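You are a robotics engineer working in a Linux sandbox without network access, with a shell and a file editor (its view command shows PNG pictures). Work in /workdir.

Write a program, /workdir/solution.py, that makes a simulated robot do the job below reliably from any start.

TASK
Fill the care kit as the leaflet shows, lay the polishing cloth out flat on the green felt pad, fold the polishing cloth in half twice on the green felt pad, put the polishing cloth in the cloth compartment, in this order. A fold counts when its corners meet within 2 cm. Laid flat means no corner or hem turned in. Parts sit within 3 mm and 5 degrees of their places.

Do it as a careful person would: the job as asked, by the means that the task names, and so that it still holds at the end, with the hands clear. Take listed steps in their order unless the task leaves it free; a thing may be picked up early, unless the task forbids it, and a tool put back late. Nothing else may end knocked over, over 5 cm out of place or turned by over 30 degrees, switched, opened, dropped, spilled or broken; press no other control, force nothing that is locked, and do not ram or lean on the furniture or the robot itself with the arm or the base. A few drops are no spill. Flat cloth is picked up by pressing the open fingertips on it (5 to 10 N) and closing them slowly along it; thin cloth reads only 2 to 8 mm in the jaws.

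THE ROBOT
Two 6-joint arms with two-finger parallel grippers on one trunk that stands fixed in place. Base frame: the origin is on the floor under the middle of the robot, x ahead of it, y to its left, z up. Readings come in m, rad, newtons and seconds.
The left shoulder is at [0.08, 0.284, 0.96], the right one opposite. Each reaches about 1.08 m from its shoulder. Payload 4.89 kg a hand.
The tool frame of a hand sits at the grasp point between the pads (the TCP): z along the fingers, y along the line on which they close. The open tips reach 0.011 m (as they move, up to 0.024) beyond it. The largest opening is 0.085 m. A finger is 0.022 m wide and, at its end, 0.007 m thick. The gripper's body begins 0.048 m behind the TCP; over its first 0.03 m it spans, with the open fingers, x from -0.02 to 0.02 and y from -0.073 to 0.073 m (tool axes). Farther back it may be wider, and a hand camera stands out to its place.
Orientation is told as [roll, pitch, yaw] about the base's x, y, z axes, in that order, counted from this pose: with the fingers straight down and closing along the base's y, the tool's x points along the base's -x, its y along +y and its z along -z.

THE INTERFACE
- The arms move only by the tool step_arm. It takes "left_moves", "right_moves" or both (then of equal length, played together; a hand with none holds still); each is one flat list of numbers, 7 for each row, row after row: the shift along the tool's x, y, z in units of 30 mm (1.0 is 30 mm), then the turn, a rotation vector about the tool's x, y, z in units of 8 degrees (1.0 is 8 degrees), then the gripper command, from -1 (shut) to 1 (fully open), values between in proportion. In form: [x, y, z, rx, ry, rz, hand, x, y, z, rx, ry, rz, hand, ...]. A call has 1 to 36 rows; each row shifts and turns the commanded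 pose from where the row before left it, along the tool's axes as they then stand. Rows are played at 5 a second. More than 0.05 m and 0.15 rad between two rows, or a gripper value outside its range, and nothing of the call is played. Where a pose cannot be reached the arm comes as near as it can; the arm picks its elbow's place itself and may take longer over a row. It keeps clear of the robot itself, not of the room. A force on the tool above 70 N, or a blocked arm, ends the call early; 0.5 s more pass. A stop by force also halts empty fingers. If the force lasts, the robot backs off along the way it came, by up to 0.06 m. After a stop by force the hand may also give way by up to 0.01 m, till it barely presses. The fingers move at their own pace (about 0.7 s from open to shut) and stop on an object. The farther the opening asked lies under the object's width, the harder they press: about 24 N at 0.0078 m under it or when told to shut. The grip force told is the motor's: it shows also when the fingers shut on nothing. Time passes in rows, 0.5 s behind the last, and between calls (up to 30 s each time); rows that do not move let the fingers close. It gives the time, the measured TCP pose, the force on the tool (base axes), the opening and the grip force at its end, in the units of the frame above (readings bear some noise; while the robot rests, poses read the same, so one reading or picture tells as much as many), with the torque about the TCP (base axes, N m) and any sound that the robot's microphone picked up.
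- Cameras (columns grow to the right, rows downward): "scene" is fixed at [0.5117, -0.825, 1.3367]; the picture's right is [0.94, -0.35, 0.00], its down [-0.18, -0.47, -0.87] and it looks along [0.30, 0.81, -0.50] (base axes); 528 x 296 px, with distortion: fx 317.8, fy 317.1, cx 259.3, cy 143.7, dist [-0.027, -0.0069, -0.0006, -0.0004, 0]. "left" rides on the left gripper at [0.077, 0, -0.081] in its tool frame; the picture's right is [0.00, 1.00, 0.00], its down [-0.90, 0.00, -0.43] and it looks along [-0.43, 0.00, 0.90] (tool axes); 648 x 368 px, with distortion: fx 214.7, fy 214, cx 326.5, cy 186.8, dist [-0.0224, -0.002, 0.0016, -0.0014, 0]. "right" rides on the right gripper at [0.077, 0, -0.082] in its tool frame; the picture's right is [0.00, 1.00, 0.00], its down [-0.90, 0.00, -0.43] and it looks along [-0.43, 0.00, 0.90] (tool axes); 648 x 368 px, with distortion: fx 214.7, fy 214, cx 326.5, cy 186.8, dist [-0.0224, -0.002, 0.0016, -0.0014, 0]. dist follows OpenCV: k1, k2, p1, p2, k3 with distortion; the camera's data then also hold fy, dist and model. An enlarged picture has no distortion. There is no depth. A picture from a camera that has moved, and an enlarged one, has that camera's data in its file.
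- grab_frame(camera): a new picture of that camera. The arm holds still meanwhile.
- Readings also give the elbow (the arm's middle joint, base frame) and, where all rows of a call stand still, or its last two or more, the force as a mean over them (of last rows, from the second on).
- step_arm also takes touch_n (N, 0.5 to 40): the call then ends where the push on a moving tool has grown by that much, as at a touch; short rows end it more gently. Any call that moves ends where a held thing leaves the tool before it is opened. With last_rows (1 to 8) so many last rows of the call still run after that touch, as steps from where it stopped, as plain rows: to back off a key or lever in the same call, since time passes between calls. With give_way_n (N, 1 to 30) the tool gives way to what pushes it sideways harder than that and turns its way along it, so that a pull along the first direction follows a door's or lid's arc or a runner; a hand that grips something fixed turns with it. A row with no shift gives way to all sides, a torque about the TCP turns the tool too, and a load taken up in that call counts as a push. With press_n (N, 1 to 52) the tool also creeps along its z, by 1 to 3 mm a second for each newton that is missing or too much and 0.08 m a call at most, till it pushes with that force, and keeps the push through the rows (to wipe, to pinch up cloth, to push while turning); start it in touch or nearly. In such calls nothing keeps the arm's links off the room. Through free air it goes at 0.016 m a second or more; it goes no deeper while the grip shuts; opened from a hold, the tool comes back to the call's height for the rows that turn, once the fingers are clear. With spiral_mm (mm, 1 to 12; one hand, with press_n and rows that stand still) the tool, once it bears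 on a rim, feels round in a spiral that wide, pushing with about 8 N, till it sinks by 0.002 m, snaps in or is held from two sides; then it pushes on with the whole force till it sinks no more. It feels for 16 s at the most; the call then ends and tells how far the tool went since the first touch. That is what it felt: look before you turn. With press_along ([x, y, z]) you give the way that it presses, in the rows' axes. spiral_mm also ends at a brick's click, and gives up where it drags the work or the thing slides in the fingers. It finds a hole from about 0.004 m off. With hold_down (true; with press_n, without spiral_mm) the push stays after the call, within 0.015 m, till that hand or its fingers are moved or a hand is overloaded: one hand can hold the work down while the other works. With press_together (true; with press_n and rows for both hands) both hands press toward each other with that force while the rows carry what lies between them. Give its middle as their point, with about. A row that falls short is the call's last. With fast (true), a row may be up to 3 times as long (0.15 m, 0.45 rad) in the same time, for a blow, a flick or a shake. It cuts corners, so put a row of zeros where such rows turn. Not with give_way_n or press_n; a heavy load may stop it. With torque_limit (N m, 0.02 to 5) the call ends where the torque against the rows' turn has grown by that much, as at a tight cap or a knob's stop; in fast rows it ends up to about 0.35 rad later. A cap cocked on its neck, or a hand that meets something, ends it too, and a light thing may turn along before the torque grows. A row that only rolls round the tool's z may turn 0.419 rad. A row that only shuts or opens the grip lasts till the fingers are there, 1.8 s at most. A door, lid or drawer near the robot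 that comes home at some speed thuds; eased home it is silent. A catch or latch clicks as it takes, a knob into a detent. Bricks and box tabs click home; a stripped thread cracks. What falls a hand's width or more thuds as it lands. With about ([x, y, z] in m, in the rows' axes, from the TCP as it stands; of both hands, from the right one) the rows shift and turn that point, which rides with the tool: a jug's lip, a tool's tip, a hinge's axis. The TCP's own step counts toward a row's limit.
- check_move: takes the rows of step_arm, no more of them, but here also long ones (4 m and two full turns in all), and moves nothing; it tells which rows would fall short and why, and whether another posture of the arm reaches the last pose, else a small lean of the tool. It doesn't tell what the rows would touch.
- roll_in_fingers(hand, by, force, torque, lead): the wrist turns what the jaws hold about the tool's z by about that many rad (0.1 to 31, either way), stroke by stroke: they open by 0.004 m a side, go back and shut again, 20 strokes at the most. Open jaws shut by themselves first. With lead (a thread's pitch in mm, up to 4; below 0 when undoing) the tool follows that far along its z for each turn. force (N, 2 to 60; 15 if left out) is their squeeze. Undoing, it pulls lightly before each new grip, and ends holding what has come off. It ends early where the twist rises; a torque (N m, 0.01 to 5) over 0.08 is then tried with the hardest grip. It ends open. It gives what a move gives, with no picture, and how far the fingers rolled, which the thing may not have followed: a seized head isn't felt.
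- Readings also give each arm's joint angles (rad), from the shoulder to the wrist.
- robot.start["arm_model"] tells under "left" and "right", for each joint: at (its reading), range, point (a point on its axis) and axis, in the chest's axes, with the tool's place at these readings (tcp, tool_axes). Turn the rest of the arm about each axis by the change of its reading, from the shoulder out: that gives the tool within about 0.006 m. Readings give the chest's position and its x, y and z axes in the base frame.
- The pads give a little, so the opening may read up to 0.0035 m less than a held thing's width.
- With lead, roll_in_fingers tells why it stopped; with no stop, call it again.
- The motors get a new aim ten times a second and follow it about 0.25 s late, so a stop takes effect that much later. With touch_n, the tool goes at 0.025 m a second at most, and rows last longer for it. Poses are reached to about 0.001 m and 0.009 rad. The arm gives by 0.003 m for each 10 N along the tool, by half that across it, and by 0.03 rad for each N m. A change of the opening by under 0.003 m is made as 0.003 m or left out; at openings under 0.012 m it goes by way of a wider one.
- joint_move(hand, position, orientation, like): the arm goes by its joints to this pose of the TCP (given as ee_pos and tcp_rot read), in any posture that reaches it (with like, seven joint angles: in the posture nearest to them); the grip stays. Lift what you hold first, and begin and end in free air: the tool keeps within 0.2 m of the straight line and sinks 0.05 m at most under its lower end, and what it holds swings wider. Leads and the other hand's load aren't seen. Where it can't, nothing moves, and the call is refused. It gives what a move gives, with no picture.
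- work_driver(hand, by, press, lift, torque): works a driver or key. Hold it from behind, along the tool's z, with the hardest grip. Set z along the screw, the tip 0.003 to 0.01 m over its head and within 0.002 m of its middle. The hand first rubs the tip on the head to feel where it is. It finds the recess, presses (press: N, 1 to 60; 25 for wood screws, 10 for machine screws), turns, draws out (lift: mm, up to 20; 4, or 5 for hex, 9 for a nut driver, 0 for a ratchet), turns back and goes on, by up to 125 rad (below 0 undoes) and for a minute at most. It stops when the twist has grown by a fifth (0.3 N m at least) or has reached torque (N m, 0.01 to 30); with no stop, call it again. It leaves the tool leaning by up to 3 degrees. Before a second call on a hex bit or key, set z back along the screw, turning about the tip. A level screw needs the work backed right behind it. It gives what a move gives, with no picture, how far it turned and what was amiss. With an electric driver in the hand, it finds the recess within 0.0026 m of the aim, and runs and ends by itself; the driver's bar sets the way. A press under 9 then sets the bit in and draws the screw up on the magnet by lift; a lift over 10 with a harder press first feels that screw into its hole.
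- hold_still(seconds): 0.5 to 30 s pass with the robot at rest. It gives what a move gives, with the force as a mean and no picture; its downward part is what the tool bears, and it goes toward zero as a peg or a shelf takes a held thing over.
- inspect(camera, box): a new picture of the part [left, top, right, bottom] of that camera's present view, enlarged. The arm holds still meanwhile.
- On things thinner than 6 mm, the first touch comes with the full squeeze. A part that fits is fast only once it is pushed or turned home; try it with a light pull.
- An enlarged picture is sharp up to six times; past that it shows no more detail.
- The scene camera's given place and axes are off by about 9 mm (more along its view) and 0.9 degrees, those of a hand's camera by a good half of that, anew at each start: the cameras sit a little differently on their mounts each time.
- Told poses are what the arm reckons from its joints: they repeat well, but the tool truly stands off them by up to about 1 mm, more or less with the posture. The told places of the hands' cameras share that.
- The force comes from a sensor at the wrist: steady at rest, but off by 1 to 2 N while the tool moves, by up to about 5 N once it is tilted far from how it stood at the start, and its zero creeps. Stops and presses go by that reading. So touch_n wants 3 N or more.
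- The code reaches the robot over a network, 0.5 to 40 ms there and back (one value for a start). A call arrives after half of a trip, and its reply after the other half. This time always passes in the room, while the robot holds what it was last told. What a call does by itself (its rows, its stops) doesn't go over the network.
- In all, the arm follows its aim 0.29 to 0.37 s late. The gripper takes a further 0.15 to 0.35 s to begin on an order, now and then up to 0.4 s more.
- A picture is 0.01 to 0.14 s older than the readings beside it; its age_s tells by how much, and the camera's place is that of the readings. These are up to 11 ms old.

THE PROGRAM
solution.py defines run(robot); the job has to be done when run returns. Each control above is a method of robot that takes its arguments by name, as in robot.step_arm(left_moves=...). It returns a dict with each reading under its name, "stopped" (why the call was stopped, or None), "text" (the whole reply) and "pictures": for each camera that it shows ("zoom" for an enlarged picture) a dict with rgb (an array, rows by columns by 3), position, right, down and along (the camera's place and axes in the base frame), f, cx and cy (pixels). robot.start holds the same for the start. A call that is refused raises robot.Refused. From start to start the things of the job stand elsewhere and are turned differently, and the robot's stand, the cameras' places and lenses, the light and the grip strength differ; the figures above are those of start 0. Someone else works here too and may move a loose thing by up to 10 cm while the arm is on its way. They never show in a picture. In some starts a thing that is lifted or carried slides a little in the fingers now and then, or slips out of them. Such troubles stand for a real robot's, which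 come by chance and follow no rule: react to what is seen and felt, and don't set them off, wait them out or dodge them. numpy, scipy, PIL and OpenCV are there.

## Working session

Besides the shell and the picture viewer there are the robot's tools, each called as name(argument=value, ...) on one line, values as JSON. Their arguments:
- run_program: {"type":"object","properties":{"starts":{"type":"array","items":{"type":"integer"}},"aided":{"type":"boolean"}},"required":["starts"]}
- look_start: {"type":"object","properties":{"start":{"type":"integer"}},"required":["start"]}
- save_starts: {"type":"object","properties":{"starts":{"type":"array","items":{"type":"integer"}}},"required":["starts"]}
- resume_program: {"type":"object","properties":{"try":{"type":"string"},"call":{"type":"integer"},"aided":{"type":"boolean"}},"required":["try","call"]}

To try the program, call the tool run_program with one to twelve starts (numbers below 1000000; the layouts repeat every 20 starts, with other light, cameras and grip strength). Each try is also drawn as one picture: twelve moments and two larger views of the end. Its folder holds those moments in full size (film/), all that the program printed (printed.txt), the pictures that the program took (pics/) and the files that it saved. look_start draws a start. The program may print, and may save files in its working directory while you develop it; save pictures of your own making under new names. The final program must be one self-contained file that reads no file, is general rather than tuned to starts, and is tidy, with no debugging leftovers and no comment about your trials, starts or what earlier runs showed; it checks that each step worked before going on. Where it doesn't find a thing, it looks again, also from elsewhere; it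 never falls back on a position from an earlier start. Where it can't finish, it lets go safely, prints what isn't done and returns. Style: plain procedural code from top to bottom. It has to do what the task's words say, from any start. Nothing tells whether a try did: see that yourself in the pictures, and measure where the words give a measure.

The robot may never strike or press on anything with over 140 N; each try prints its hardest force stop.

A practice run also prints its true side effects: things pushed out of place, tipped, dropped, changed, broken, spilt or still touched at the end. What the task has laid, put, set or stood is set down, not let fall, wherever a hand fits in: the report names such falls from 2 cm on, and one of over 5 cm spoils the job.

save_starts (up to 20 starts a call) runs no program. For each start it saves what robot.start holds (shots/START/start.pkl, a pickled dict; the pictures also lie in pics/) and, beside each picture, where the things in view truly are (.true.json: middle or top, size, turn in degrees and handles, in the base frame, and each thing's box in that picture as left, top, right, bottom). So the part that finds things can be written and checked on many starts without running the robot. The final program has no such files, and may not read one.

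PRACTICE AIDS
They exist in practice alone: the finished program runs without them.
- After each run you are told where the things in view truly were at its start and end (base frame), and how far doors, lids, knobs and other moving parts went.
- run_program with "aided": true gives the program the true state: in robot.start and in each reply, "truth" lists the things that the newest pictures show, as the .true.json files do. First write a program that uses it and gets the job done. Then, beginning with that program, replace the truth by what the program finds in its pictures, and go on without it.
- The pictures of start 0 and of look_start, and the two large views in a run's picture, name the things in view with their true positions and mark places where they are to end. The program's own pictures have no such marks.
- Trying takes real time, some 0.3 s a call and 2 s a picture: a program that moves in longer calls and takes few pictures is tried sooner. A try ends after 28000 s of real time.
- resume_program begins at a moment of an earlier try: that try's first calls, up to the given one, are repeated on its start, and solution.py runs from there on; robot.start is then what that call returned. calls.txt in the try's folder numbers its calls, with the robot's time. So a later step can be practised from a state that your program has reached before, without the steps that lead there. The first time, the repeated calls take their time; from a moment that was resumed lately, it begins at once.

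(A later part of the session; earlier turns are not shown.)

View /workdir/v/sc0.png

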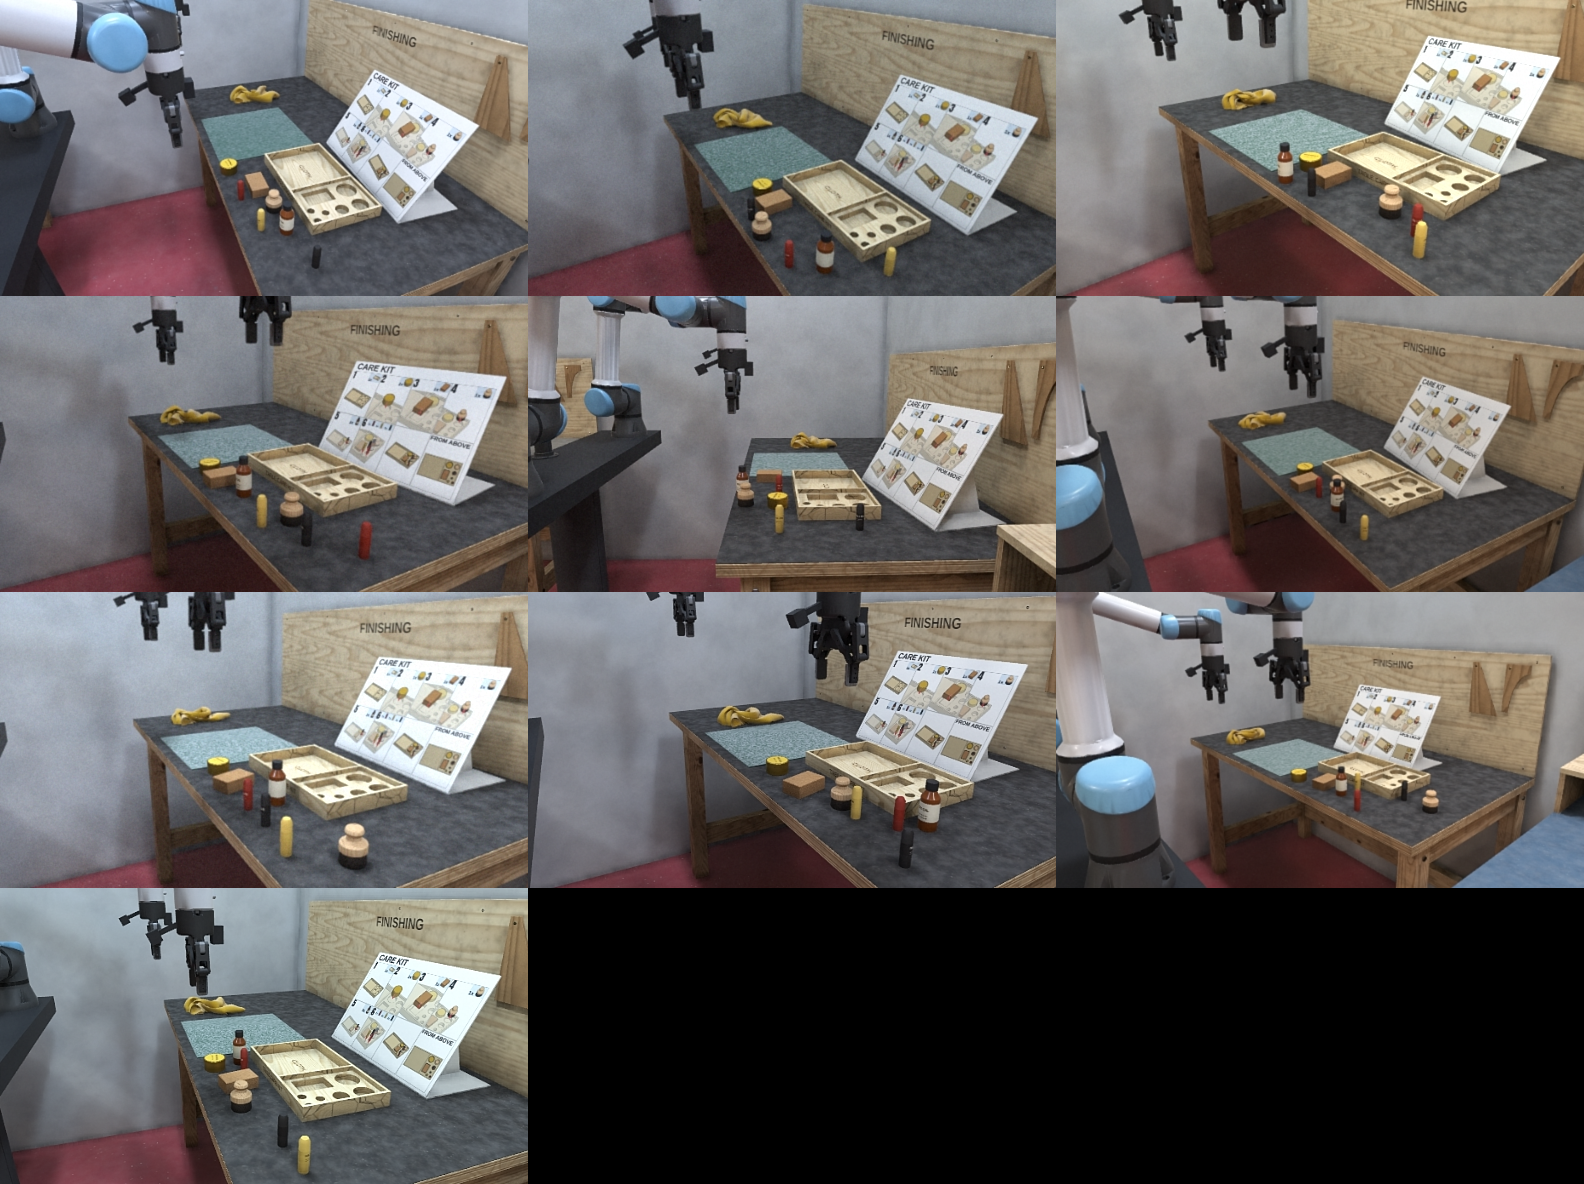

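View /workdir/v/sc1.png

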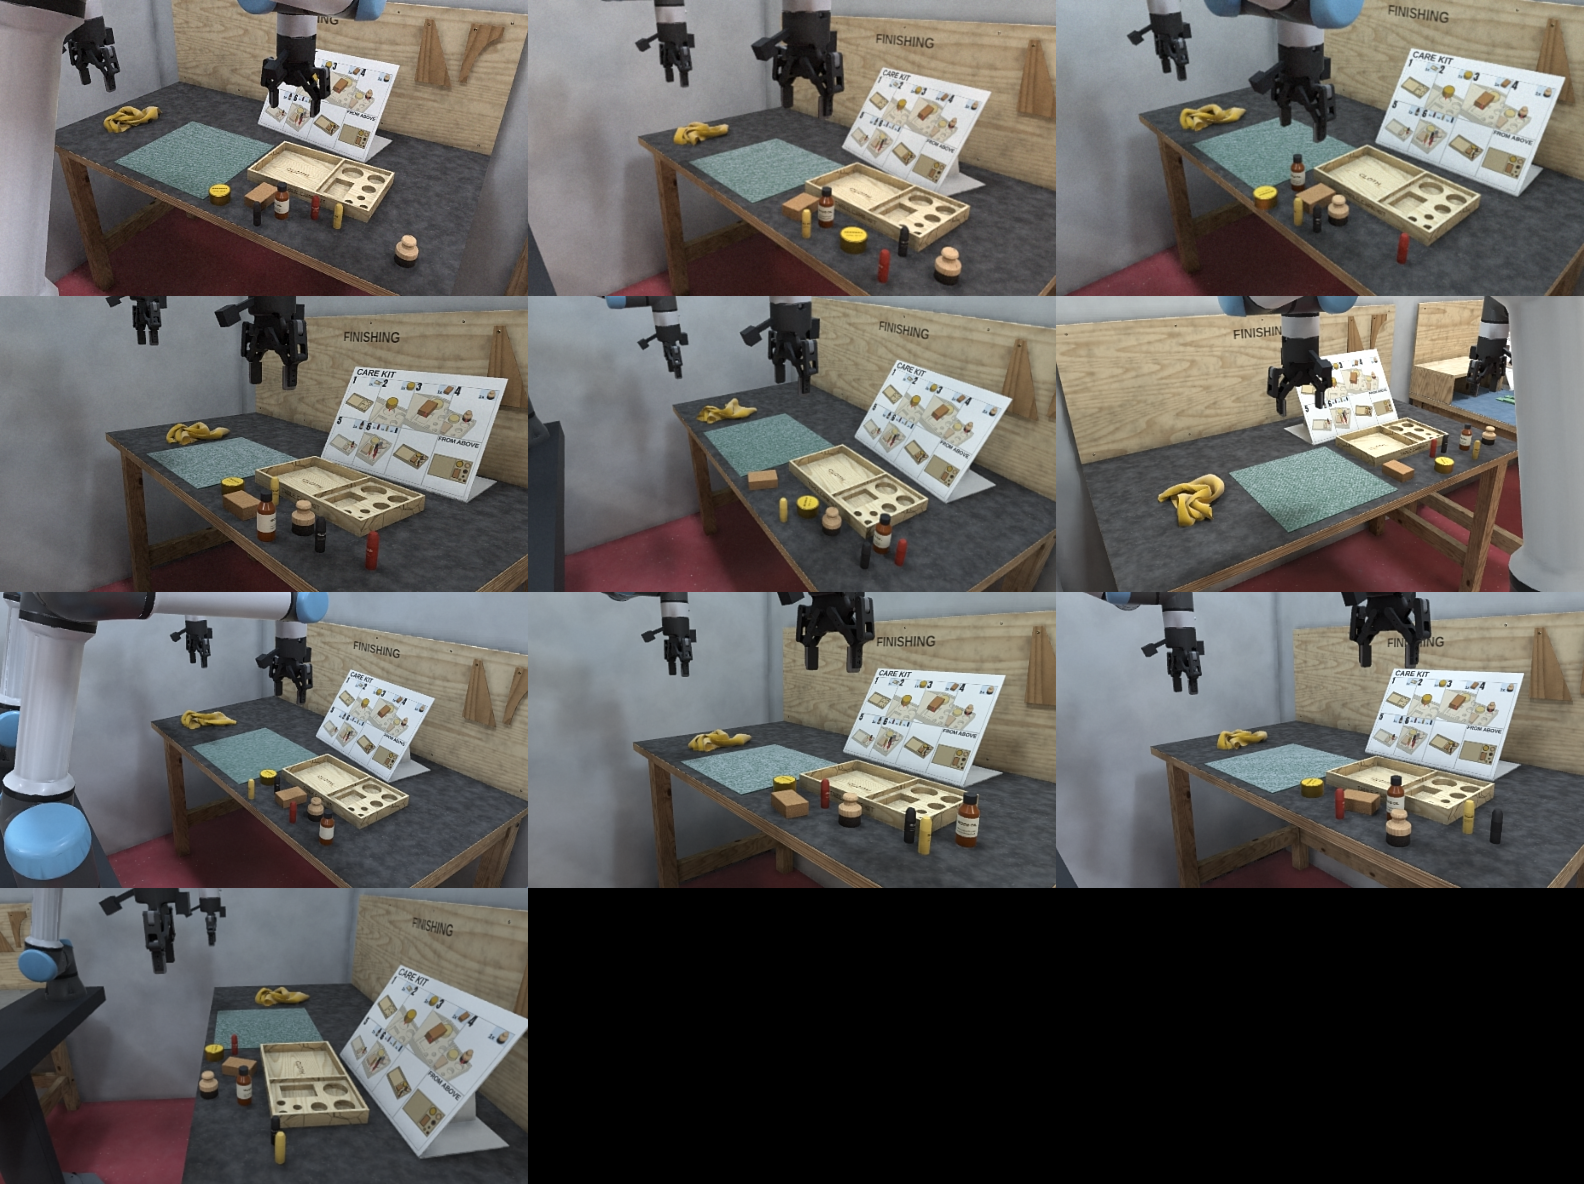

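```bash
cd /workdir; cat > tab.py <<'E'
import json,pickle
for s in range(20):
    T={}
    for c in ('scene','left','right'):
        for t in json.load(open(f'shots/{s}/pics/000_{c}.true.json'))['things']: T.setdefault(t['name'],t)
    d=pickle.load(open(f'shots/{s}/start.pkl','rb'))
    print('---',s,'L',d['left_ee_pos'],d['left_tcp_rot'],'R',d['right_ee_pos'],d['right_tcp_rot'],'cam',d['pictures']['scene']['position'],d['pictures']['left']['f'],d['pictures']['right']['f'],d['pictures']['left']['rgb'].shape)
    o=[]
    for n,t in T.items():
        if n=='polishing cloth': print('  cloth',t['centre'],t['own_corners'],t['top_z'],t['lies_open'])
        elif n in('green felt pad','cloth compartment','care kit tray'): print('  ',n,t.get('centre',t.get('top')),t['size'],t['yaw'])
        else: o.append(f"{n.split()[0] if 'stick' in n else n.split()[-1]}{t['centre'][:2]}"+(f"y{t['yaw']}" if 'cork' in n else ''))
    print('  ',' '.join(o))
E
python3 tab.py
```

```text
--- 0 L [0.6145, 0.3667, 1.0773] [-0.002, 0.0, -0.002] R [0.5334, -0.1716, 0.9943] [0.0, 0.0, 0.0] cam [ 0.5117 -0.825   1.3367] 214.7 214.7 (368, 648, 3)
  cloth [0.948, 0.533, 0.757] [[0.846, 0.575, 0.741], [0.845, 0.498, 0.75], [1.034, 0.529, 0.741], [0.968, 0.628, 0.742]] 0.802 0.3
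   green felt pad [0.845, 0.215, 0.743] [0.346, 0.346] -90.0
   cloth compartment [0.912, -0.1, 0.746] [0.19, 0.19] -90.0
   care kit tray [0.912, -0.17, 0.757] [0.342, 0.202, 0.034] -90.0
   block[0.742, -0.123]y178.0 tin[0.687, -0.008] brush[0.757, -0.22] bottle[0.757, -0.307] yellow[0.7, -0.277] red[0.686, -0.15] black[0.776, -0.425]
--- 1 L [0.627, 0.383, 1.0227] [0.0, 0.0, 0.0] R [0.5501, -0.1067, 1.0739] [0.002, -0.002, -0.002] cam [ 0.3897 -0.7641  1.2807] 214.7 214.7 (368, 648, 3)
  cloth [0.89, 0.503, 0.758] [[0.814, 0.563, 0.756], [0.79, 0.495, 0.749], [0.984, 0.458, 0.741], [0.955, 0.592, 0.741]] 0.799 0.27
   green felt pad [0.845, 0.215, 0.743] [0.346, 0.346] -90.0
   cloth compartment [0.912, -0.1, 0.746] [0.19, 0.19] -90.0
   block[0.743, -0.076]y-88.0 tin[0.747, -0.001] brush[0.668, -0.162] bottle[0.734, -0.317] yellow[0.839, -0.391] red[0.675, -0.275] black[0.673, -0.094]
--- 2 L [0.5726, 0.3394, 0.9835] [0.0, 0.0, -0.002] R [0.5138, -0.2232, 1.0892] [0.0, 0.0, 0.0] cam [ 0.2229 -0.7329  1.1611] 214.7 214.7 (368, 648, 3)
  cloth [0.911, 0.526, 0.759] [[0.82, 0.546, 0.746], [0.835, 0.468, 0.756], [0.999, 0.542, 0.741], [0.944, 0.636, 0.741]] 0.805 0.26
   green felt pad [0.845, 0.165, 0.743] [0.346, 0.346] -90.0
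   cloth compartment [0.912, -0.15, 0.746] [0.19, 0.19] -90.0
   block[0.752, -0.131]y-90.0 tin[0.757, -0.05] brush[0.75, -0.31] bottle[0.671, -0.068] yellow[0.691, -0.425] red[0.731, -0.386] black[0.677, -0.156]
--- 3 L [0.6556, 0.2982, 0.9979] [0.0, 0.0, -0.001] R [0.6601, -0.3201, 1.0862] [0.0, 0.002, 0.0] cam [ 0.3081 -0.9488  1.1146] 214.7 214.7 (368, 648, 3)
  cloth [0.787, 0.511, 0.757] [[0.694, 0.546, 0.741], [0.695, 0.467, 0.749], [0.872, 0.515, 0.741], [0.86, 0.607, 0.743]] 0.805 0.28
   green felt pad [0.795, 0.165, 0.743] [0.346, 0.346] -90.0
   cloth compartment [0.862, -0.15, 0.746] [0.19, 0.19] -90.0
   care kit tray [0.862, -0.22, 0.757] [0.342, 0.202, 0.034] -90.0
   block[0.653, -0.134]y-90.0 tin[0.653, -0.056] brush[0.694, -0.377] bottle[0.668, -0.221] yellow[0.636, -0.363] red[0.735, -0.537] black[0.673, -0.459]
--- 4 L [0.5401, 0.1495, 1.0465] [-0.002, -0.002, 0.0] R [0.5967, -0.2988, 0.9993] [0.0, 0.0, 0.0] cam [ 0.6995 -1.3843  1.1185] 214.7 214.7 (368, 648, 3)
  cloth [0.872, 0.438, 0.757] [[0.802, 0.449, 0.741], [0.786, 0.383, 0.749], [0.955, 0.456, 0.741], [0.882, 0.538, 0.741]] 0.803 0.25
   green felt pad [0.795, 0.115, 0.743] [0.346, 0.346] -90.0
   cloth compartment [0.862, -0.2, 0.746] [0.19, 0.19] -90.0
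   care kit tray [0.862, -0.27, 0.757] [0.342, 0.202, 0.034] -90.0
   block[0.689, -0.104]y-93.0 tin[0.712, -0.344] brush[0.627, -0.329] bottle[0.614, -0.265] yellow[0.714, -0.506] red[0.717, -0.261] black[0.898, -0.5]
--- 5 L [0.5267, 0.1925, 1.0724] [0.0, 0.0, 0.0] R [0.5773, -0.3126, 1.0908] [0.0, -0.002, -0.002] cam [ 0.1263 -1.138   1.3111] 214.7 214.7 (368, 648, 3)
  cloth [0.795, 0.476, 0.756] [[0.686, 0.485, 0.741], [0.709, 0.412, 0.75], [0.871, 0.496, 0.741], [0.841, 0.581, 0.741]] 0.787 0.29
   green felt pad [0.795, 0.115, 0.743] [0.346, 0.346] -90.0
   cloth compartment [0.862, -0.2, 0.746] [0.19, 0.19] -90.0
   care kit tray [0.862, -0.27, 0.757] [0.342, 0.202, 0.034] -90.0
   block[0.66, -0.166]y94.0 tin[0.7, -0.092] brush[0.716, -0.259] bottle[0.668, -0.332] yellow[0.65, -0.481] red[0.663, -0.244] black[0.647, -0.393]
--- 6 L [0.6008, 0.2907, 1.0663] [0.002, 0.0, -0.001] R [0.6039, -0.2042, 1.0546] [0.0, 0.0, 0.0] cam [ 0.3378 -0.9555  1.0894] 214.7 214.7 (368, 648, 3)
  cloth [0.813, 0.548, 0.755] [[0.731, 0.549, 0.741], [0.729, 0.48, 0.75], [0.919, 0.574, 0.741], [0.802, 0.639, 0.741]] 0.788 0.29
   green felt pad [0.795, 0.165, 0.743] [0.346, 0.346] -90.0
   cloth compartment [0.862, -0.15, 0.746] [0.19, 0.19] -90.0
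   care kit tray [0.862, -0.22, 0.757] [0.342, 0.202, 0.034] -90.0
   block[0.671, -0.163]y-71.0 tin[0.676, -0.055] brush[0.715, -0.524] bottle[0.717, -0.283] yellow[0.636, -0.459] red[0.653, -0.281] black[0.652, -0.358]
--- 7 L [0.5585, 0.276, 1.0595] [0.0, -0.002, -0.002] R [0.6718, -0.2848, 0.9997] [0.0, 0.0, 0.0] cam [ 0.2364 -0.8862  1.0958] 214.7 214.7 (368, 648, 3)
  cloth [0.806, 0.419, 0.756] [[0.698, 0.436, 0.747], [0.721, 0.362, 0.749], [0.902, 0.429, 0.741], [0.87, 0.509, 0.741]] 0.801 0.29
   green felt pad [0.795, 0.165, 0.743] [0.346, 0.346] -90.0
   cloth compartment [0.862, -0.15, 0.746] [0.19, 0.19] -90.0
   care kit tray [0.862, -0.22, 0.757] [0.342, 0.202, 0.034] -90.0
   block[0.669, -0.192]y106.0 tin[0.67, -0.067] brush[0.696, -0.291] bottle[0.779, -0.436] yellow[0.691, -0.342] red[0.73, -0.413] black[0.66, -0.5]
--- 8 L [0.5334, 0.1722, 1.0103] [0.0, 0.002, 0.0] R [0.527, -0.271, 1.074] [0.0, 0.002, 0.0] cam [-0.0697 -1.0883  1.2466] 214.7 214.7 (368, 648, 3)
  cloth [0.831, 0.504, 0.756] [[0.73, 0.5, 0.741], [0.766, 0.43, 0.749], [0.912, 0.546, 0.741], [0.797, 0.59, 0.741]] 0.801 0.26
   green felt pad [0.845, 0.165, 0.743] [0.346, 0.346] -90.0
   cloth compartment [0.912, -0.15, 0.746] [0.19, 0.19] -90.0
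   block[0.735, -0.18]y99.0 tin[0.702, -0.076] brush[0.838, -0.513] bottle[0.725, -0.264] yellow[0.784, -0.277] red[0.683, -0.375] black[0.84, -0.419]
--- 9 L [0.5467, 0.1238, 0.9994] [0.0, 0.0, 0.0] R [0.6029, -0.296, 0.9834] [-0.002, -0.001, 0.002] cam [ 0.4772 -1.0735  1.1408] 214.7 214.7 (368, 648, 3)
  cloth [0.758, 0.36, 0.756] [[0.654, 0.396, 0.743], [0.664, 0.324, 0.751], [0.854, 0.337, 0.741], [0.802, 0.465, 0.741]] 0.793 0.3
   green felt pad [0.795, 0.065, 0.743] [0.346, 0.346] -90.0
   cloth compartment [0.862, -0.25, 0.746] [0.19, 0.19] -90.0
   care kit tray [0.862, -0.32, 0.757] [0.342, 0.202, 0.034] -90.0
   block[0.683, -0.308]y-81.0 tin[0.653, -0.19] brush[0.663, -0.402] bottle[0.723, -0.177] yellow[0.704, -0.62] red[0.72, -0.23] black[0.698, -0.546]
--- 10 L [0.5361, 0.1631, 1.0361] [0.0, 0.0, -0.002] R [0.6813, -0.2776, 1.0252] [0.0, 0.0, -0.002] cam [-0.0026 -0.643   1.3416] 214.7 214.7 (368, 648, 3)
  cloth [0.843, 0.473, 0.758] [[0.76, 0.499, 0.742], [0.764, 0.425, 0.755], [0.949, 0.477, 0.741], [0.847, 0.566, 0.741]] 0.8 0.26
   green felt pad [0.795, 0.115, 0.743] [0.346, 0.346] -90.0
   cloth compartment [0.862, -0.2, 0.746] [0.19, 0.19] -90.0
   care kit tray [0.862, -0.27, 0.757] [0.342, 0.202, 0.034] -90.0
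   block[0.698, -0.188]y-95.0 tin[0.645, -0.095] brush[0.684, -0.551] bottle[0.675, -0.259] yellow[0.71, -0.388] red[0.71, -0.329] black[0.617, -0.228]
--- 11 L [0.5734, 0.3112, 1.0167] [0.0, 0.0, 0.0] R [0.5572, -0.2225, 1.054] [0.0, -0.002, 0.0] cam [ 0.118  -0.6979  1.2146] 214.7 214.7 (368, 648, 3)
  cloth [0.772, 0.597, 0.755] [[0.661, 0.58, 0.741], [0.707, 0.512, 0.748], [0.853, 0.634, 0.741], [0.731, 0.681, 0.741]] 0.789 0.33
   green felt pad [0.795, 0.215, 0.743] [0.346, 0.346] -90.0
   cloth compartment [0.862, -0.1, 0.746] [0.19, 0.19] -90.0
   care kit tray [0.862, -0.17, 0.757] [0.342, 0.202, 0.034] -90.0
   block[0.687, -0.068]y-80.0 tin[0.674, -0.245] brush[0.73, -0.421] bottle[0.691, -0.147] yellow[0.627, -0.153] red[0.636, -0.349] black[0.728, -0.326]
--- 12 L [0.5776, 0.2365, 0.9826] [-0.002, 0.0, 0.0] R [0.5955, -0.2539, 0.984] [0.0, 0.0, 0.0] cam [ 0.168  -0.7617  1.2723] 214.7 214.7 (368, 648, 3)
  cloth [0.754, 0.422, 0.755] [[0.666, 0.444, 0.741], [0.669, 0.364, 0.75], [0.848, 0.44, 0.741], [0.768, 0.529, 0.741]] 0.797 0.28
   green felt pad [0.795, 0.115, 0.743] [0.346, 0.346] -90.0
   cloth compartment [0.862, -0.2, 0.746] [0.19, 0.19] -90.0
   care kit tray [0.862, -0.27, 0.757] [0.342, 0.202, 0.034] -90.0
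   block[0.693, -0.183]y-90.0 tin[0.608, -0.107] brush[0.687, -0.263] bottle[0.705, -0.106] yellow[0.617, -0.214] red[0.688, -0.433] black[0.63, -0.259]
--- 13 L [0.6107, 0.1831, 1.0839] [0.0, 0.002, 0.0] R [0.6211, -0.3522, 1.0303] [0.0, 0.0, 0.0] cam [ 0.234  -0.8801  1.1076] 214.7 214.7 (368, 648, 3)
  cloth [0.833, 0.373, 0.757] [[0.734, 0.395, 0.741], [0.748, 0.313, 0.749], [0.925, 0.394, 0.743], [0.815, 0.469, 0.741]] 0.801 0.28
   green felt pad [0.795, 0.115, 0.743] [0.346, 0.346] -90.0
   cloth compartment [0.862, -0.2, 0.746] [0.19, 0.19] -90.0
   care kit tray [0.862, -0.27, 0.757] [0.342, 0.202, 0.034] -90.0
   block[0.644, -0.224]y-180.0 tin[0.677, -0.13] brush[0.691, -0.362] bottle[0.619, -0.343] yellow[0.722, -0.232] red[0.699, -0.518] black[0.669, -0.432]
--- 14 L [0.5499, 0.2744, 0.9876] [0.0, 0.0, 0.0] R [0.6499, -0.3046, 1.0881] [0.0, 0.0, -0.002] cam [ 0.3133 -0.8711  1.3035] 214.7 214.7 (368, 648, 3)
  cloth [0.752, 0.403, 0.755] [[0.633, 0.423, 0.743], [0.657, 0.356, 0.751], [0.837, 0.411, 0.741], [0.787, 0.506, 0.745]] 0.796 0.3
   green felt pad [0.795, 0.115, 0.743] [0.346, 0.346] -90.0
   cloth compartment [0.862, -0.2, 0.746] [0.19, 0.19] -90.0
   care kit tray [0.862, -0.27, 0.757] [0.342, 0.202, 0.034] -90.0
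   block[0.66, -0.125]y68.0 tin[0.701, -0.293] brush[0.713, -0.377] bottle[0.769, -0.482] yellow[0.635, -0.289] red[0.773, -0.532] black[0.706, -0.501]
--- 15 L [0.6498, 0.2331, 1.0279] [0.0, 0.0, -0.002] R [0.5968, -0.3455, 0.9853] [0.0, 0.0, -0.002] cam [-0.0389  0.6561  1.3032] 214.7 214.7 (368, 648, 3)
  cloth [0.865, 0.424, 0.757] [[0.784, 0.492, 0.742], [0.759, 0.416, 0.75], [0.956, 0.38, 0.741], [0.958, 0.495, 0.741]] 0.798 0.29
   green felt pad [0.795, 0.115, 0.743] [0.346, 0.346] -90.0
   cloth compartment [0.862, -0.2, 0.746] [0.19, 0.19] -90.0
   care kit tray [0.862, -0.27, 0.757] [0.342, 0.202, 0.034] -90.0
   block[0.685, -0.12]y-87.0 tin[0.633, -0.262] brush[0.681, -0.558] bottle[0.696, -0.446] yellow[0.628, -0.41] red[0.714, -0.305] black[0.717, -0.364]
--- 16 L [0.6723, 0.2903, 1.0639] [0.0, -0.002, -0.002] R [0.6619, -0.2497, 1.0786] [0.0, 0.0, -0.001] cam [ 0.0446 -1.0277  1.3841] 214.7 214.7 (368, 648, 3)
  cloth [0.785, 0.488, 0.756] [[0.712, 0.532, 0.748], [0.69, 0.456, 0.749], [0.881, 0.455, 0.741], [0.826, 0.576, 0.744]] 0.798 0.31
   green felt pad [0.795, 0.115, 0.743] [0.346, 0.346] -90.0
   cloth compartment [0.862, -0.2, 0.746] [0.19, 0.19] -90.0
   care kit tray [0.862, -0.27, 0.757] [0.342, 0.202, 0.034] -90.0
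   block[0.695, -0.23]y-97.0 tin[0.709, -0.096] brush[0.7, -0.333] bottle[0.651, -0.428] yellow[0.61, -0.147] red[0.636, -0.313] black[0.688, -0.171]
--- 17 L [0.6358, 0.296, 1.0068] [0.0, -0.002, 0.0] R [0.612, -0.3598, 1.0476] [-0.004, 0.0, 0.0] cam [ 0.1594 -0.8295  1.0727] 214.7 214.7 (368, 648, 3)
  cloth [0.811, 0.411, 0.756] [[0.724, 0.419, 0.741], [0.728, 0.344, 0.75], [0.901, 0.428, 0.741], [0.826, 0.523, 0.741]] 0.787 0.31
   green felt pad [0.795, 0.115, 0.743] [0.346, 0.346] -90.0
   cloth compartment [0.862, -0.2, 0.746] [0.19, 0.19] -90.0
   care kit tray [0.862, -0.27, 0.757] [0.342, 0.202, 0.034] -90.0
   block[0.655, -0.197]y-14.0 tin[0.714, -0.103] brush[0.707, -0.319] bottle[0.804, -0.503] yellow[0.721, -0.475] red[0.723, -0.231] black[0.733, -0.437]
--- 18 L [0.5315, 0.1764, 0.9851] [0.0, 0.0, -0.004] R [0.6298, -0.3889, 1.0597] [-0.002, -0.002, -0.002] cam [ 0.0838 -0.8022  1.0936] 214.7 214.7 (368, 648, 3)
  cloth [0.854, 0.445, 0.755] [[0.746, 0.434, 0.741], [0.779, 0.367, 0.75], [0.933, 0.49, 0.741], [0.857, 0.543, 0.741]] 0.795 0.28
   green felt pad [0.795, 0.115, 0.743] [0.346, 0.346] -90.0
   cloth compartment [0.862, -0.2, 0.746] [0.19, 0.19] -90.0
   care kit tray [0.862, -0.27, 0.757] [0.342, 0.202, 0.034] -90.0
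   block[0.702, -0.263]y-163.0 tin[0.687, -0.129] brush[0.638, -0.415] bottle[0.71, -0.354] yellow[0.76, -0.484] red[0.637, -0.269] black[0.757, -0.537]
--- 19 L [0.6654, 0.3344, 1.0167] [0.0, 0.0, -0.002] R [0.6165, -0.3248, 1.079] [0.0, -0.002, 0.0] cam [ 0.7555 -0.9624  1.2064] 214.7 214.7 (368, 648, 3)
  cloth [0.932, 0.45, 0.757] [[0.825, 0.445, 0.742], [0.858, 0.377, 0.748], [1.022, 0.483, 0.741], [0.915, 0.553, 0.741]] 0.801 0.28
   green felt pad [0.845, 0.165, 0.743] [0.346, 0.346] -90.0
   cloth compartment [0.912, -0.15, 0.746] [0.19, 0.19] -90.0
   care kit tray [0.912, -0.22, 0.757] [0.342, 0.202, 0.034] -90.0
   block[0.748, -0.152]y-114.0 tin[0.676, -0.061] brush[0.672, -0.253] bottle[0.756, -0.291] yellow[0.814, -0.483] red[0.735, -0.043] black[0.811, -0.436]
```

```bash
cd /workdir; mkdir -p dev; cat > dev/base.py <<'E'
import numpy as np, cv2, pickle, time
from scipy.spatial.transform import Rotation as Rot
R0=np.diag([-1.,1.,-1.])
def ori(roll=0,pitch=0,yaw=0): return Rot.from_euler('xyz',[roll,pitch,yaw]).as_matrix()@R0
class S: pass
st=S()
def init(robot):
    st.robot=robot; st.r=robot.start; st.grip={'left':1.,'right':1.}; st.n=0
def pose(h): return np.array(st.r[h+'_ee_pos'],float), ori(*st.r[h+'_tcp_rot'])
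def rows_to(h,way,step=0.045,rstep=0.14):
    p,R=pose(h); rows=[]; g=st.grip[h]
    for w in way:
        q,Q=np.array(w[0],float),w[1]
        if Q is None: Q=R
        g1=w[2] if len(w)>2 and w[2] is not None else g
        rv=Rot.from_matrix(R.T@Q).as_rotvec()
        n=max(1,int(np.ceil(max(np.linalg.norm(q-p)/step,np.linalg.norm(rv)/rstep))))
        d=(q-p)/n
        for i in range(n):
            rows.append(list(R.T@d/0.03)+list(rv/n/np.radians(8))+[g1])
            R=R@Rot.from_rotvec(rv/n).as_matrix()
        p=q; g=g1
    st.grip[h]=g
    return rows
def go(h,p,R=None,g=None,step=0.045,**kw):
    rows=rows_to(h,[(p,R,g)],step)
    for i in range(0,len(rows),36):
        st.r=st.robot.step_arm(**{h+'_moves':[float(x) for r in rows[i:i+36] for x in r]},**kw)
        if st.r['stopped']: print('stopped',st.r['stopped']); break
    return st.r
def keep(name,r):
    pickle.dump({k:v for k,v in r.items()},open(name+'.pkl','wb'))
E
cat > dev/e1.py <<'E'
def run(robot):
    init(robot)
    T={t['name']:t for t in robot.start['truth']} if isinstance(robot.start['truth'],list) else robot.start['truth']
    print(T)
    c=np.array(T['cloth compartment']['top'])
    t0=time.time()
    r=go('right',[c[0]-0.08,c[1]-0.07,0.98],ori(0,-0.5,0)); print(r['text'],list(r['pictures']),time.time()-t0)
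    r=robot.grab_frame(camera='right'); print(r['text'],time.time()-t0)
    r=robot.inspect(camera='right',box=[160,100,490,300]); print(r['text'],time.time()-t0, {k:(v if k!='rgb' else v.shape) for k,v in r['pictures']['zoom'].items()})
    r=robot.inspect(camera='right',box=[160,100,330,300])
    r=robot.inspect(camera='right',box=[320,100,490,300])
    r=go('right',[c[0]-0.03,c[1]-0.15,0.93],ori(0,0.44,0)); print(r['text'])
    r=robot.grab_frame(camera='right')
    r=robot.inspect(camera='right',box=[200,60,450,300])
    cl=T['polishing cloth']['centre']
    r=go('left',[cl[0]-0.03,cl[1],0.93],ori(0,0.,0)); print(r['text'])
    r=robot.grab_frame(camera='left')
    r=robot.inspect(camera='left',box=[200,60,450,300])
E
cat dev/base.py dev/e1.py > solution.py
```

```text
(no output)
```

run_program(starts=[0], aided=true)

```text
start 0: the program ran to its end; ended at 7 s after 11 calls; force stops 0; side effects: none; picture: runs/003_start0/film.png
truly, at the start (base frame, m): cork block middle [0.742, -0.123, 0.755], turned 178.0 degrees; wax tin middle [0.687, -0.008, 0.756], turned -85.0 degrees; wax brush middle [0.757, -0.22, 0.77], turned -63.0 degrees; oil bottle middle [0.757, -0.307, 0.786], turned -105.0 degrees; yellow wax stick middle [0.7, -0.277, 0.771], turned -88.0 degrees; red wax stick middle [0.686, -0.15, 0.771], turned 168.0 degrees; black wax stick middle [0.776, -0.425, 0.771], turned 149.0 degrees; polishing cloth middle [0.948, 0.533, 0.757], its own corners [[0.846, 0.575, 0.741], [0.845, 0.498, 0.75], [1.034, 0.529, 0.741], [0.968, 0.628, 0.742]], 30% lying open; green felt pad top [0.845, 0.215, 0.743], turned -90.0 degrees; cloth compartment top [0.912, -0.1, 0.746], turned -90.0 degrees; care kit tray middle [0.912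, -0.17, 0.757], turned -90.0 degrees
truly, at the end (base frame, m): cork block middle [0.742, -0.123, 0.755], turned 178.0 degrees; wax tin middle [0.687, -0.008, 0.756], turned -85.0 degrees; wax brush middle [0.757, -0.22, 0.77], turned -63.0 degrees; oil bottle middle [0.757, -0.307, 0.786], turned -105.0 degrees; yellow wax stick middle [0.7, -0.277, 0.771], turned -88.0 degrees; red wax stick middle [0.686, -0.15, 0.771], turned 168.0 degrees; black wax stick middle [0.776, -0.425, 0.771], turned 149.0 degrees; polishing cloth middle [0.948, 0.533, 0.757], its own corners [[0.846, 0.575, 0.741], [0.845, 0.498, 0.75], [1.034, 0.529, 0.741], [0.968, 0.628, 0.742]], 30% lying open; green felt pad top [0.845, 0.215, 0.743], turned -90.0 degrees; cloth compartment top [0.912, -0.1, 0.746], turned -90.0 degrees; care kit tray middle [0.912, -0.17, 0.757], turned -90.0 degrees; leaflet middle [1.145, -0.18, 0.873], turned -94.0 degrees
 [-1.3, -0.3, -1.0]
right_wrist_torque: [0.05, -0.27, 0.03]
right_width: 0.0851
right_finger_force: 0.1
right_joint angles: [0.171, 0.614, 0.0, 1.377, 2.478, 1.651, 0.152]
right_elbow: [0.3001, -0.3709, 1.3069]
right joints allow a turn about the tool's z of: [2.793, -3.142]
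chest position: [-0.0001, 0.0001, 0.9599]
chest axes: [[1.0, 0.0001, 0.0], [-0.0001, 1.0, -0.0001], [0.0, 0.0001, 1.0]] [] 0.9927976131439209
taken 2.3231964111328125
1.81 times; it has an f, cx and cy of its own 2.8437376022338867 {'position': array([ 0.7263, -0.1698,  1.0153]), 'right': array([-4.e-04,  1.e+00,  1.e-03]), 'down': array([ 5.934e-01, -6.000e-04,  8.049e-01]), 'along': array([ 0.8049,  0.0009, -0.5934]), 'f': 389.4, 'cx': 325.5, 'cy': 162.0, 'age_s': 0.096, 'rgb': (372, 648, 3)}
t: 4.2
left_ee_pos: [0.6143, 0.3668, 1.0774]
left_tcp_rot: [-0.002, 0.0, -0.002]
left_wrist_force: [-0.5, -0.1, 0.1]
left_wrist_torque: [0.02, -0.05, -0.01]
left_width: 0.0851
left_finger_force: 0.0
left_joint angles: [-0.148, 0.126, 0.0, 1.604, 1.731, 1.569, -0.15]
left_elbow: [0.1141, 0.421, 1.382]
right_ee_pos: [0.8712, -0.2333, 0.9404]
right_tcp_rot: [0.0, 0.239, -0.002]
right_wrist_force: [0.4, 0.3, 0.2]
right_wrist_torque: [-0.02, 0.07, 0.02]
right_width: 0.0851
right_finger_force: 0.0
right_joint angles: [0.059, 1.255, 0.0, 0.042, 1.058, 1.557, 0.061]
right_elbow: [0.4631, -0.389, 1.092]
right hand out of reach, approached as far as the arm can: row 6 (row 6: joint 3 at its end (1 is at the shoulder); short by 0.007 m and 0.052 rad)
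right joints allow a turn about the tool's z of: [2.967, -2.967]
chest position: [-0.0003, 0.0001, 0.9599]
chest axes: [[1.0, 0.0, 0.0002], [0.0, 1.0, -0.0001], [-0.0002, 0.0001, 1.0]]
t: 6.6
left_ee_pos: [0.9172, 0.5331, 0.9313]
left_tcp_rot: [-0.002, 0.0, -0.002]
left_wrist_force: [-0.5, -0.5, 0.1]
left_wrist_torque: [0.04, -0.06, -0.01]
left_width: 0.0851
left_finger_force: 0.2
left_joint angles: [-0.288, 1.023, 0.0, 0.571, 1.592, 1.569, -0.29]
left_elbow: [0.4099, 0.5159, 1.182]
right_ee_pos: [0.8709, -0.2336, 0.9401]
right_tcp_rot: [0.0, 0.241, -0.002]
right_wrist_force: [0.8, 0.4, 0.2]
right_wrist_torque: [-0.06, 0.13, 0.0]
right_width: 0.0851
right_finger_force: 0.2
right_joint angles: [0.061, 1.264, 0.0, 0.021, 1.044, 1.557, 0.061]
right_elbow: [0.4641, -0.3889, 1.0881]
left joints allow a turn about the tool's z of: [2.618, -3.316]
chest position: [-0.0002, -0.0001, 0.9599]
chest axes: [[1.0, 0.0, 0.0002], [0.0, 1.0, 0.0001], [-0.0002, -0.0001, 1.0]]
```

```bash
cd /workdir; ls -R runs/003_start0; cat runs/003_start0/calls.txt; head -c 3000 runs/003_start0/printed.txt
```

```text
runs/003_start0:
calls.txt
film
film.png
pics
printed.txt
solution.py

runs/003_start0/film:
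00_0s.png
01_0s.png
02_0s.png
03_7s.png
04_7s.png
05_7s.png
06_7s.png
07_7s.png
08_7s.png
09_7s.png
10_7s.png
11_7s.png

runs/003_start0/pics:
000_left.json
000_left.png
000_right.json
000_right.png
000_scene.json
000_scene.png
002_right.json
002_right.png
003_zoom.json
003_zoom.png
004_zoom.json
004_zoom.png
005_zoom.json
005_zoom.png
007_right.json
007_right.png
008_zoom.json
008_zoom.png
011_left.json
011_left.png
012_zoom.json
012_zoom.png
1 2.1 s step_arm
2 2.1 s grab_frame
3 2.1 s inspect
4 2.1 s inspect
5 2.1 s inspect
6 4.2 s step_arm
7 4.2 s grab_frame
8 4.2 s inspect
9 6.6 s step_arm
10 6.6 s grab_frame
11 6.7 s inspect
{'cork block': {'name': 'cork block', 'centre': [0.742, -0.123, 0.755], 'size': [0.05, 0.08, 0.03], 'yaw': 178.0, 'tilt': 0, 'foot_top_z': [0.74, 0.77]}, 'wax tin': {'name': 'wax tin', 'centre': [0.687, -0.008, 0.756], 'size': [0.056, 0.056, 0.031], 'yaw': -85.0, 'tilt': 0, 'foot_top_z': [0.74, 0.771]}, 'wax brush': {'name': 'wax brush', 'centre': [0.757, -0.22, 0.77], 'size': [0.044, 0.044, 0.06], 'yaw': -63.0, 'tilt': 0, 'foot_top_z': [0.74, 0.799]}, 'oil bottle': {'name': 'oil bottle', 'centre': [0.757, -0.307, 0.786], 'size': [0.034, 0.034, 0.091], 'yaw': -105.0, 'tilt': 0, 'foot_top_z': [0.74, 0.831]}, 'yellow wax stick': {'name': 'yellow wax stick', 'centre': [0.7, -0.277, 0.771], 'size': [0.018, 0.018, 0.062], 'yaw': -88.0, 'tilt': 0, 'foot_top_z': [0.74, 0.802]}, 'red wax stick': {'name': 'red wax stick', 'centre': [0.686, -0.15, 0.771], 'size': [0.018, 0.018, 0.062], 'yaw': 168.0, 'tilt': 0, 'foot_top_z': [0.74, 0.802]}, 'black wax stick': {'name': 'black wax stick', 'centre': [0.776, -0.425, 0.771], 'size': [0.018, 0.018, 0.062], 'yaw': 149.0, 'tilt': 0, 'foot_top_z': [0.74, 0.802]}, 'polishing cloth': {'name': 'polishing cloth', 'centre':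 [0.948, 0.533, 0.757], 'corners': [[1.071, 0.497, 0.75], [1.033, 0.608, 0.766], [0.846, 0.575, 0.741], [0.845, 0.498, 0.75]], 'top_z': 0.802, 'own_corners': [[0.846, 0.575, 0.741], [0.845, 0.498, 0.75], [1.034, 0.529, 0.741], [0.968, 0.628, 0.742]], 'lies_open': 0.3}, 'green felt pad': {'name': 'green felt pad', 'top': [0.845, 0.215, 0.743], 'size': [0.346, 0.346], 'yaw': -90.0}, 'cloth compartment': {'name': 'cloth compartment', 'top': [0.912, -0.1, 0.746], 'size': [0.19, 0.19], 'yaw': -90.0}, 'care kit tray': {'name': 'care kit tray', 'centre': [0.912, -0.17, 0.757], 'size': [0.342, 0.202, 0.034], 'yaw': -90.0, 'tilt': 0, 'foot_top_z': [0.74, 0.774]}}
t: 2.1
left_ee_pos: [0.6144, 0.3668, 1.0773]
left_tcp_rot: [-0.002, 0.0, -0.002]
left_wrist_force: [-0.4, -0.1, -0.5]
left_wrist_torque: [0.03, -0.05, 0.01]
left_width: 0.0851
left_finger_force: 0.0
left_joint angles: [-0.148, 0.126, 0.0, 1.606, 1.731, 1.569, -0.15]
left_elbow: [0.1141, 0.421, 1.382]
right_ee_pos: [0.8326, -0.1702, 0.9804]
right_tcp_rot: [0.0, -0.492, -0.002]
right_wrist_force: [-1.3, -0.3, -1.0]
right_wrist_torque: [0.05, -0.27, 0.03]
right_width: 0.0851
right_finger_force: 0.1
right_joint angles: [0.171, 0.614, 0.0, 1.377, 2.478, 1.651, 0.152]
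right_elbow: [0.3001, -0.3709, 1.3069]
right joints allow a turn about the tool's z of: [2.793, -3.142]
chest position: [-0.0001, 0.0001, 0.9599]
chest axes: [[1.0, 0.0001, 0.0], [-0.0001, 1.0, -0.0001], [0.0, 0.0001, 1.0]] [] 0.9927976131439209
taken 2.3231964111328125
1.81 times; it has an f, cx and cy of its own 2.8437376022338867 {'position': array([ 0.7263, -0.1698,  1.0153]), 'right': array([-4.e-04,  1.e+00,  1.e-03]), 'down': array([ 5.934e-01, -6.000e-04,  8.049e-01]), 'along': array([ 0.8049,  0.0009, -0.5934]), 'f': 389.4, 'cx': 325.5, 'cy': 162.0, 'age_s': 0.096, 'rgb': (372, 648, 3
```

View /workdir/runs/003_start0/film.png

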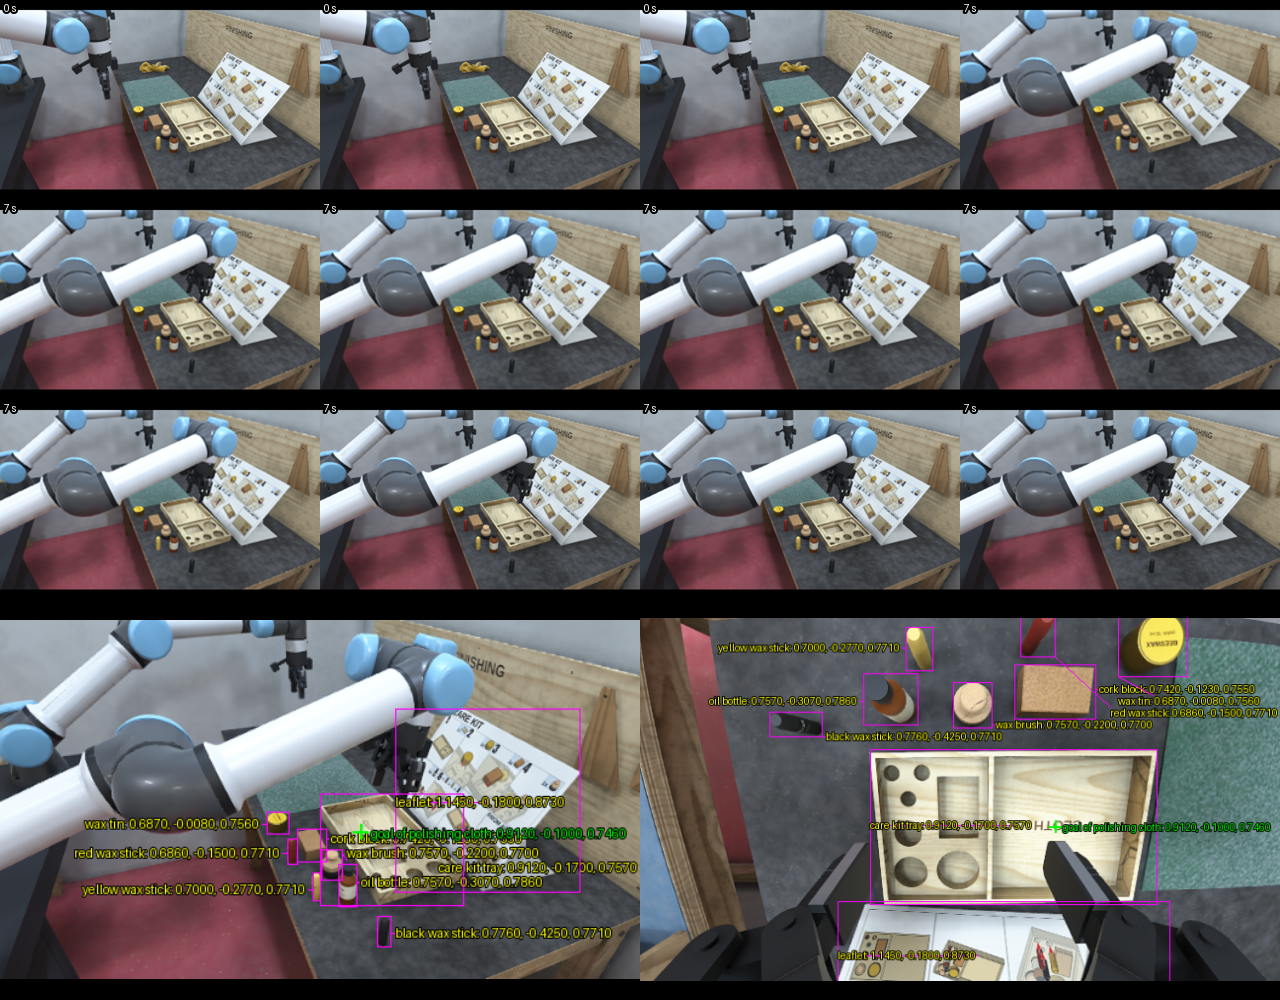

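```bash
cd /workdir; cat > mont.py <<'E'
import sys
from PIL import Image, ImageDraw
# mont.py out cols scale [rot] files...
out=sys.argv[1]; cols=int(sys.argv[2]); sc=float(sys.argv[3]); fs=sys.argv[4:]
rot=False
if fs[0]=='rot': rot=True; fs=fs[1:]
ims=[Image.open(f).convert('RGB') for f in fs]
if rot: ims=[i.rotate(180) for i in ims]
ims=[i.resize((int(i.width*sc),int(i.height*sc)),Image.LANCZOS) for i in ims]
w=max(i.width for i in ims); h=max(i.height for i in ims)
W=Image.new('RGB',(w*cols,h*((len(ims)+cols-1)//cols)))
for k,i in enumerate(ims):
    ImageDraw.Draw(i).text((2,2),'/'.join(fs[k].split('/')[-3:]).replace('/pics','').replace('.png','').replace('runs/',''),fill=(255,0,255))
    W.paste(i,((k%cols)*w,(k//cols)*h))
W.save(out)
E
P=runs/003_start0/pics; python3 mont.py v/a.png 2 1.2 rot $P/005_zoom.png $P/004_zoom.png; python3 mont.py v/b.png 2 1 rot $P/003_zoom.png $P/008_zoom.png $P/011_left.png $P/012_zoom.png
```

```text
(no output)
```

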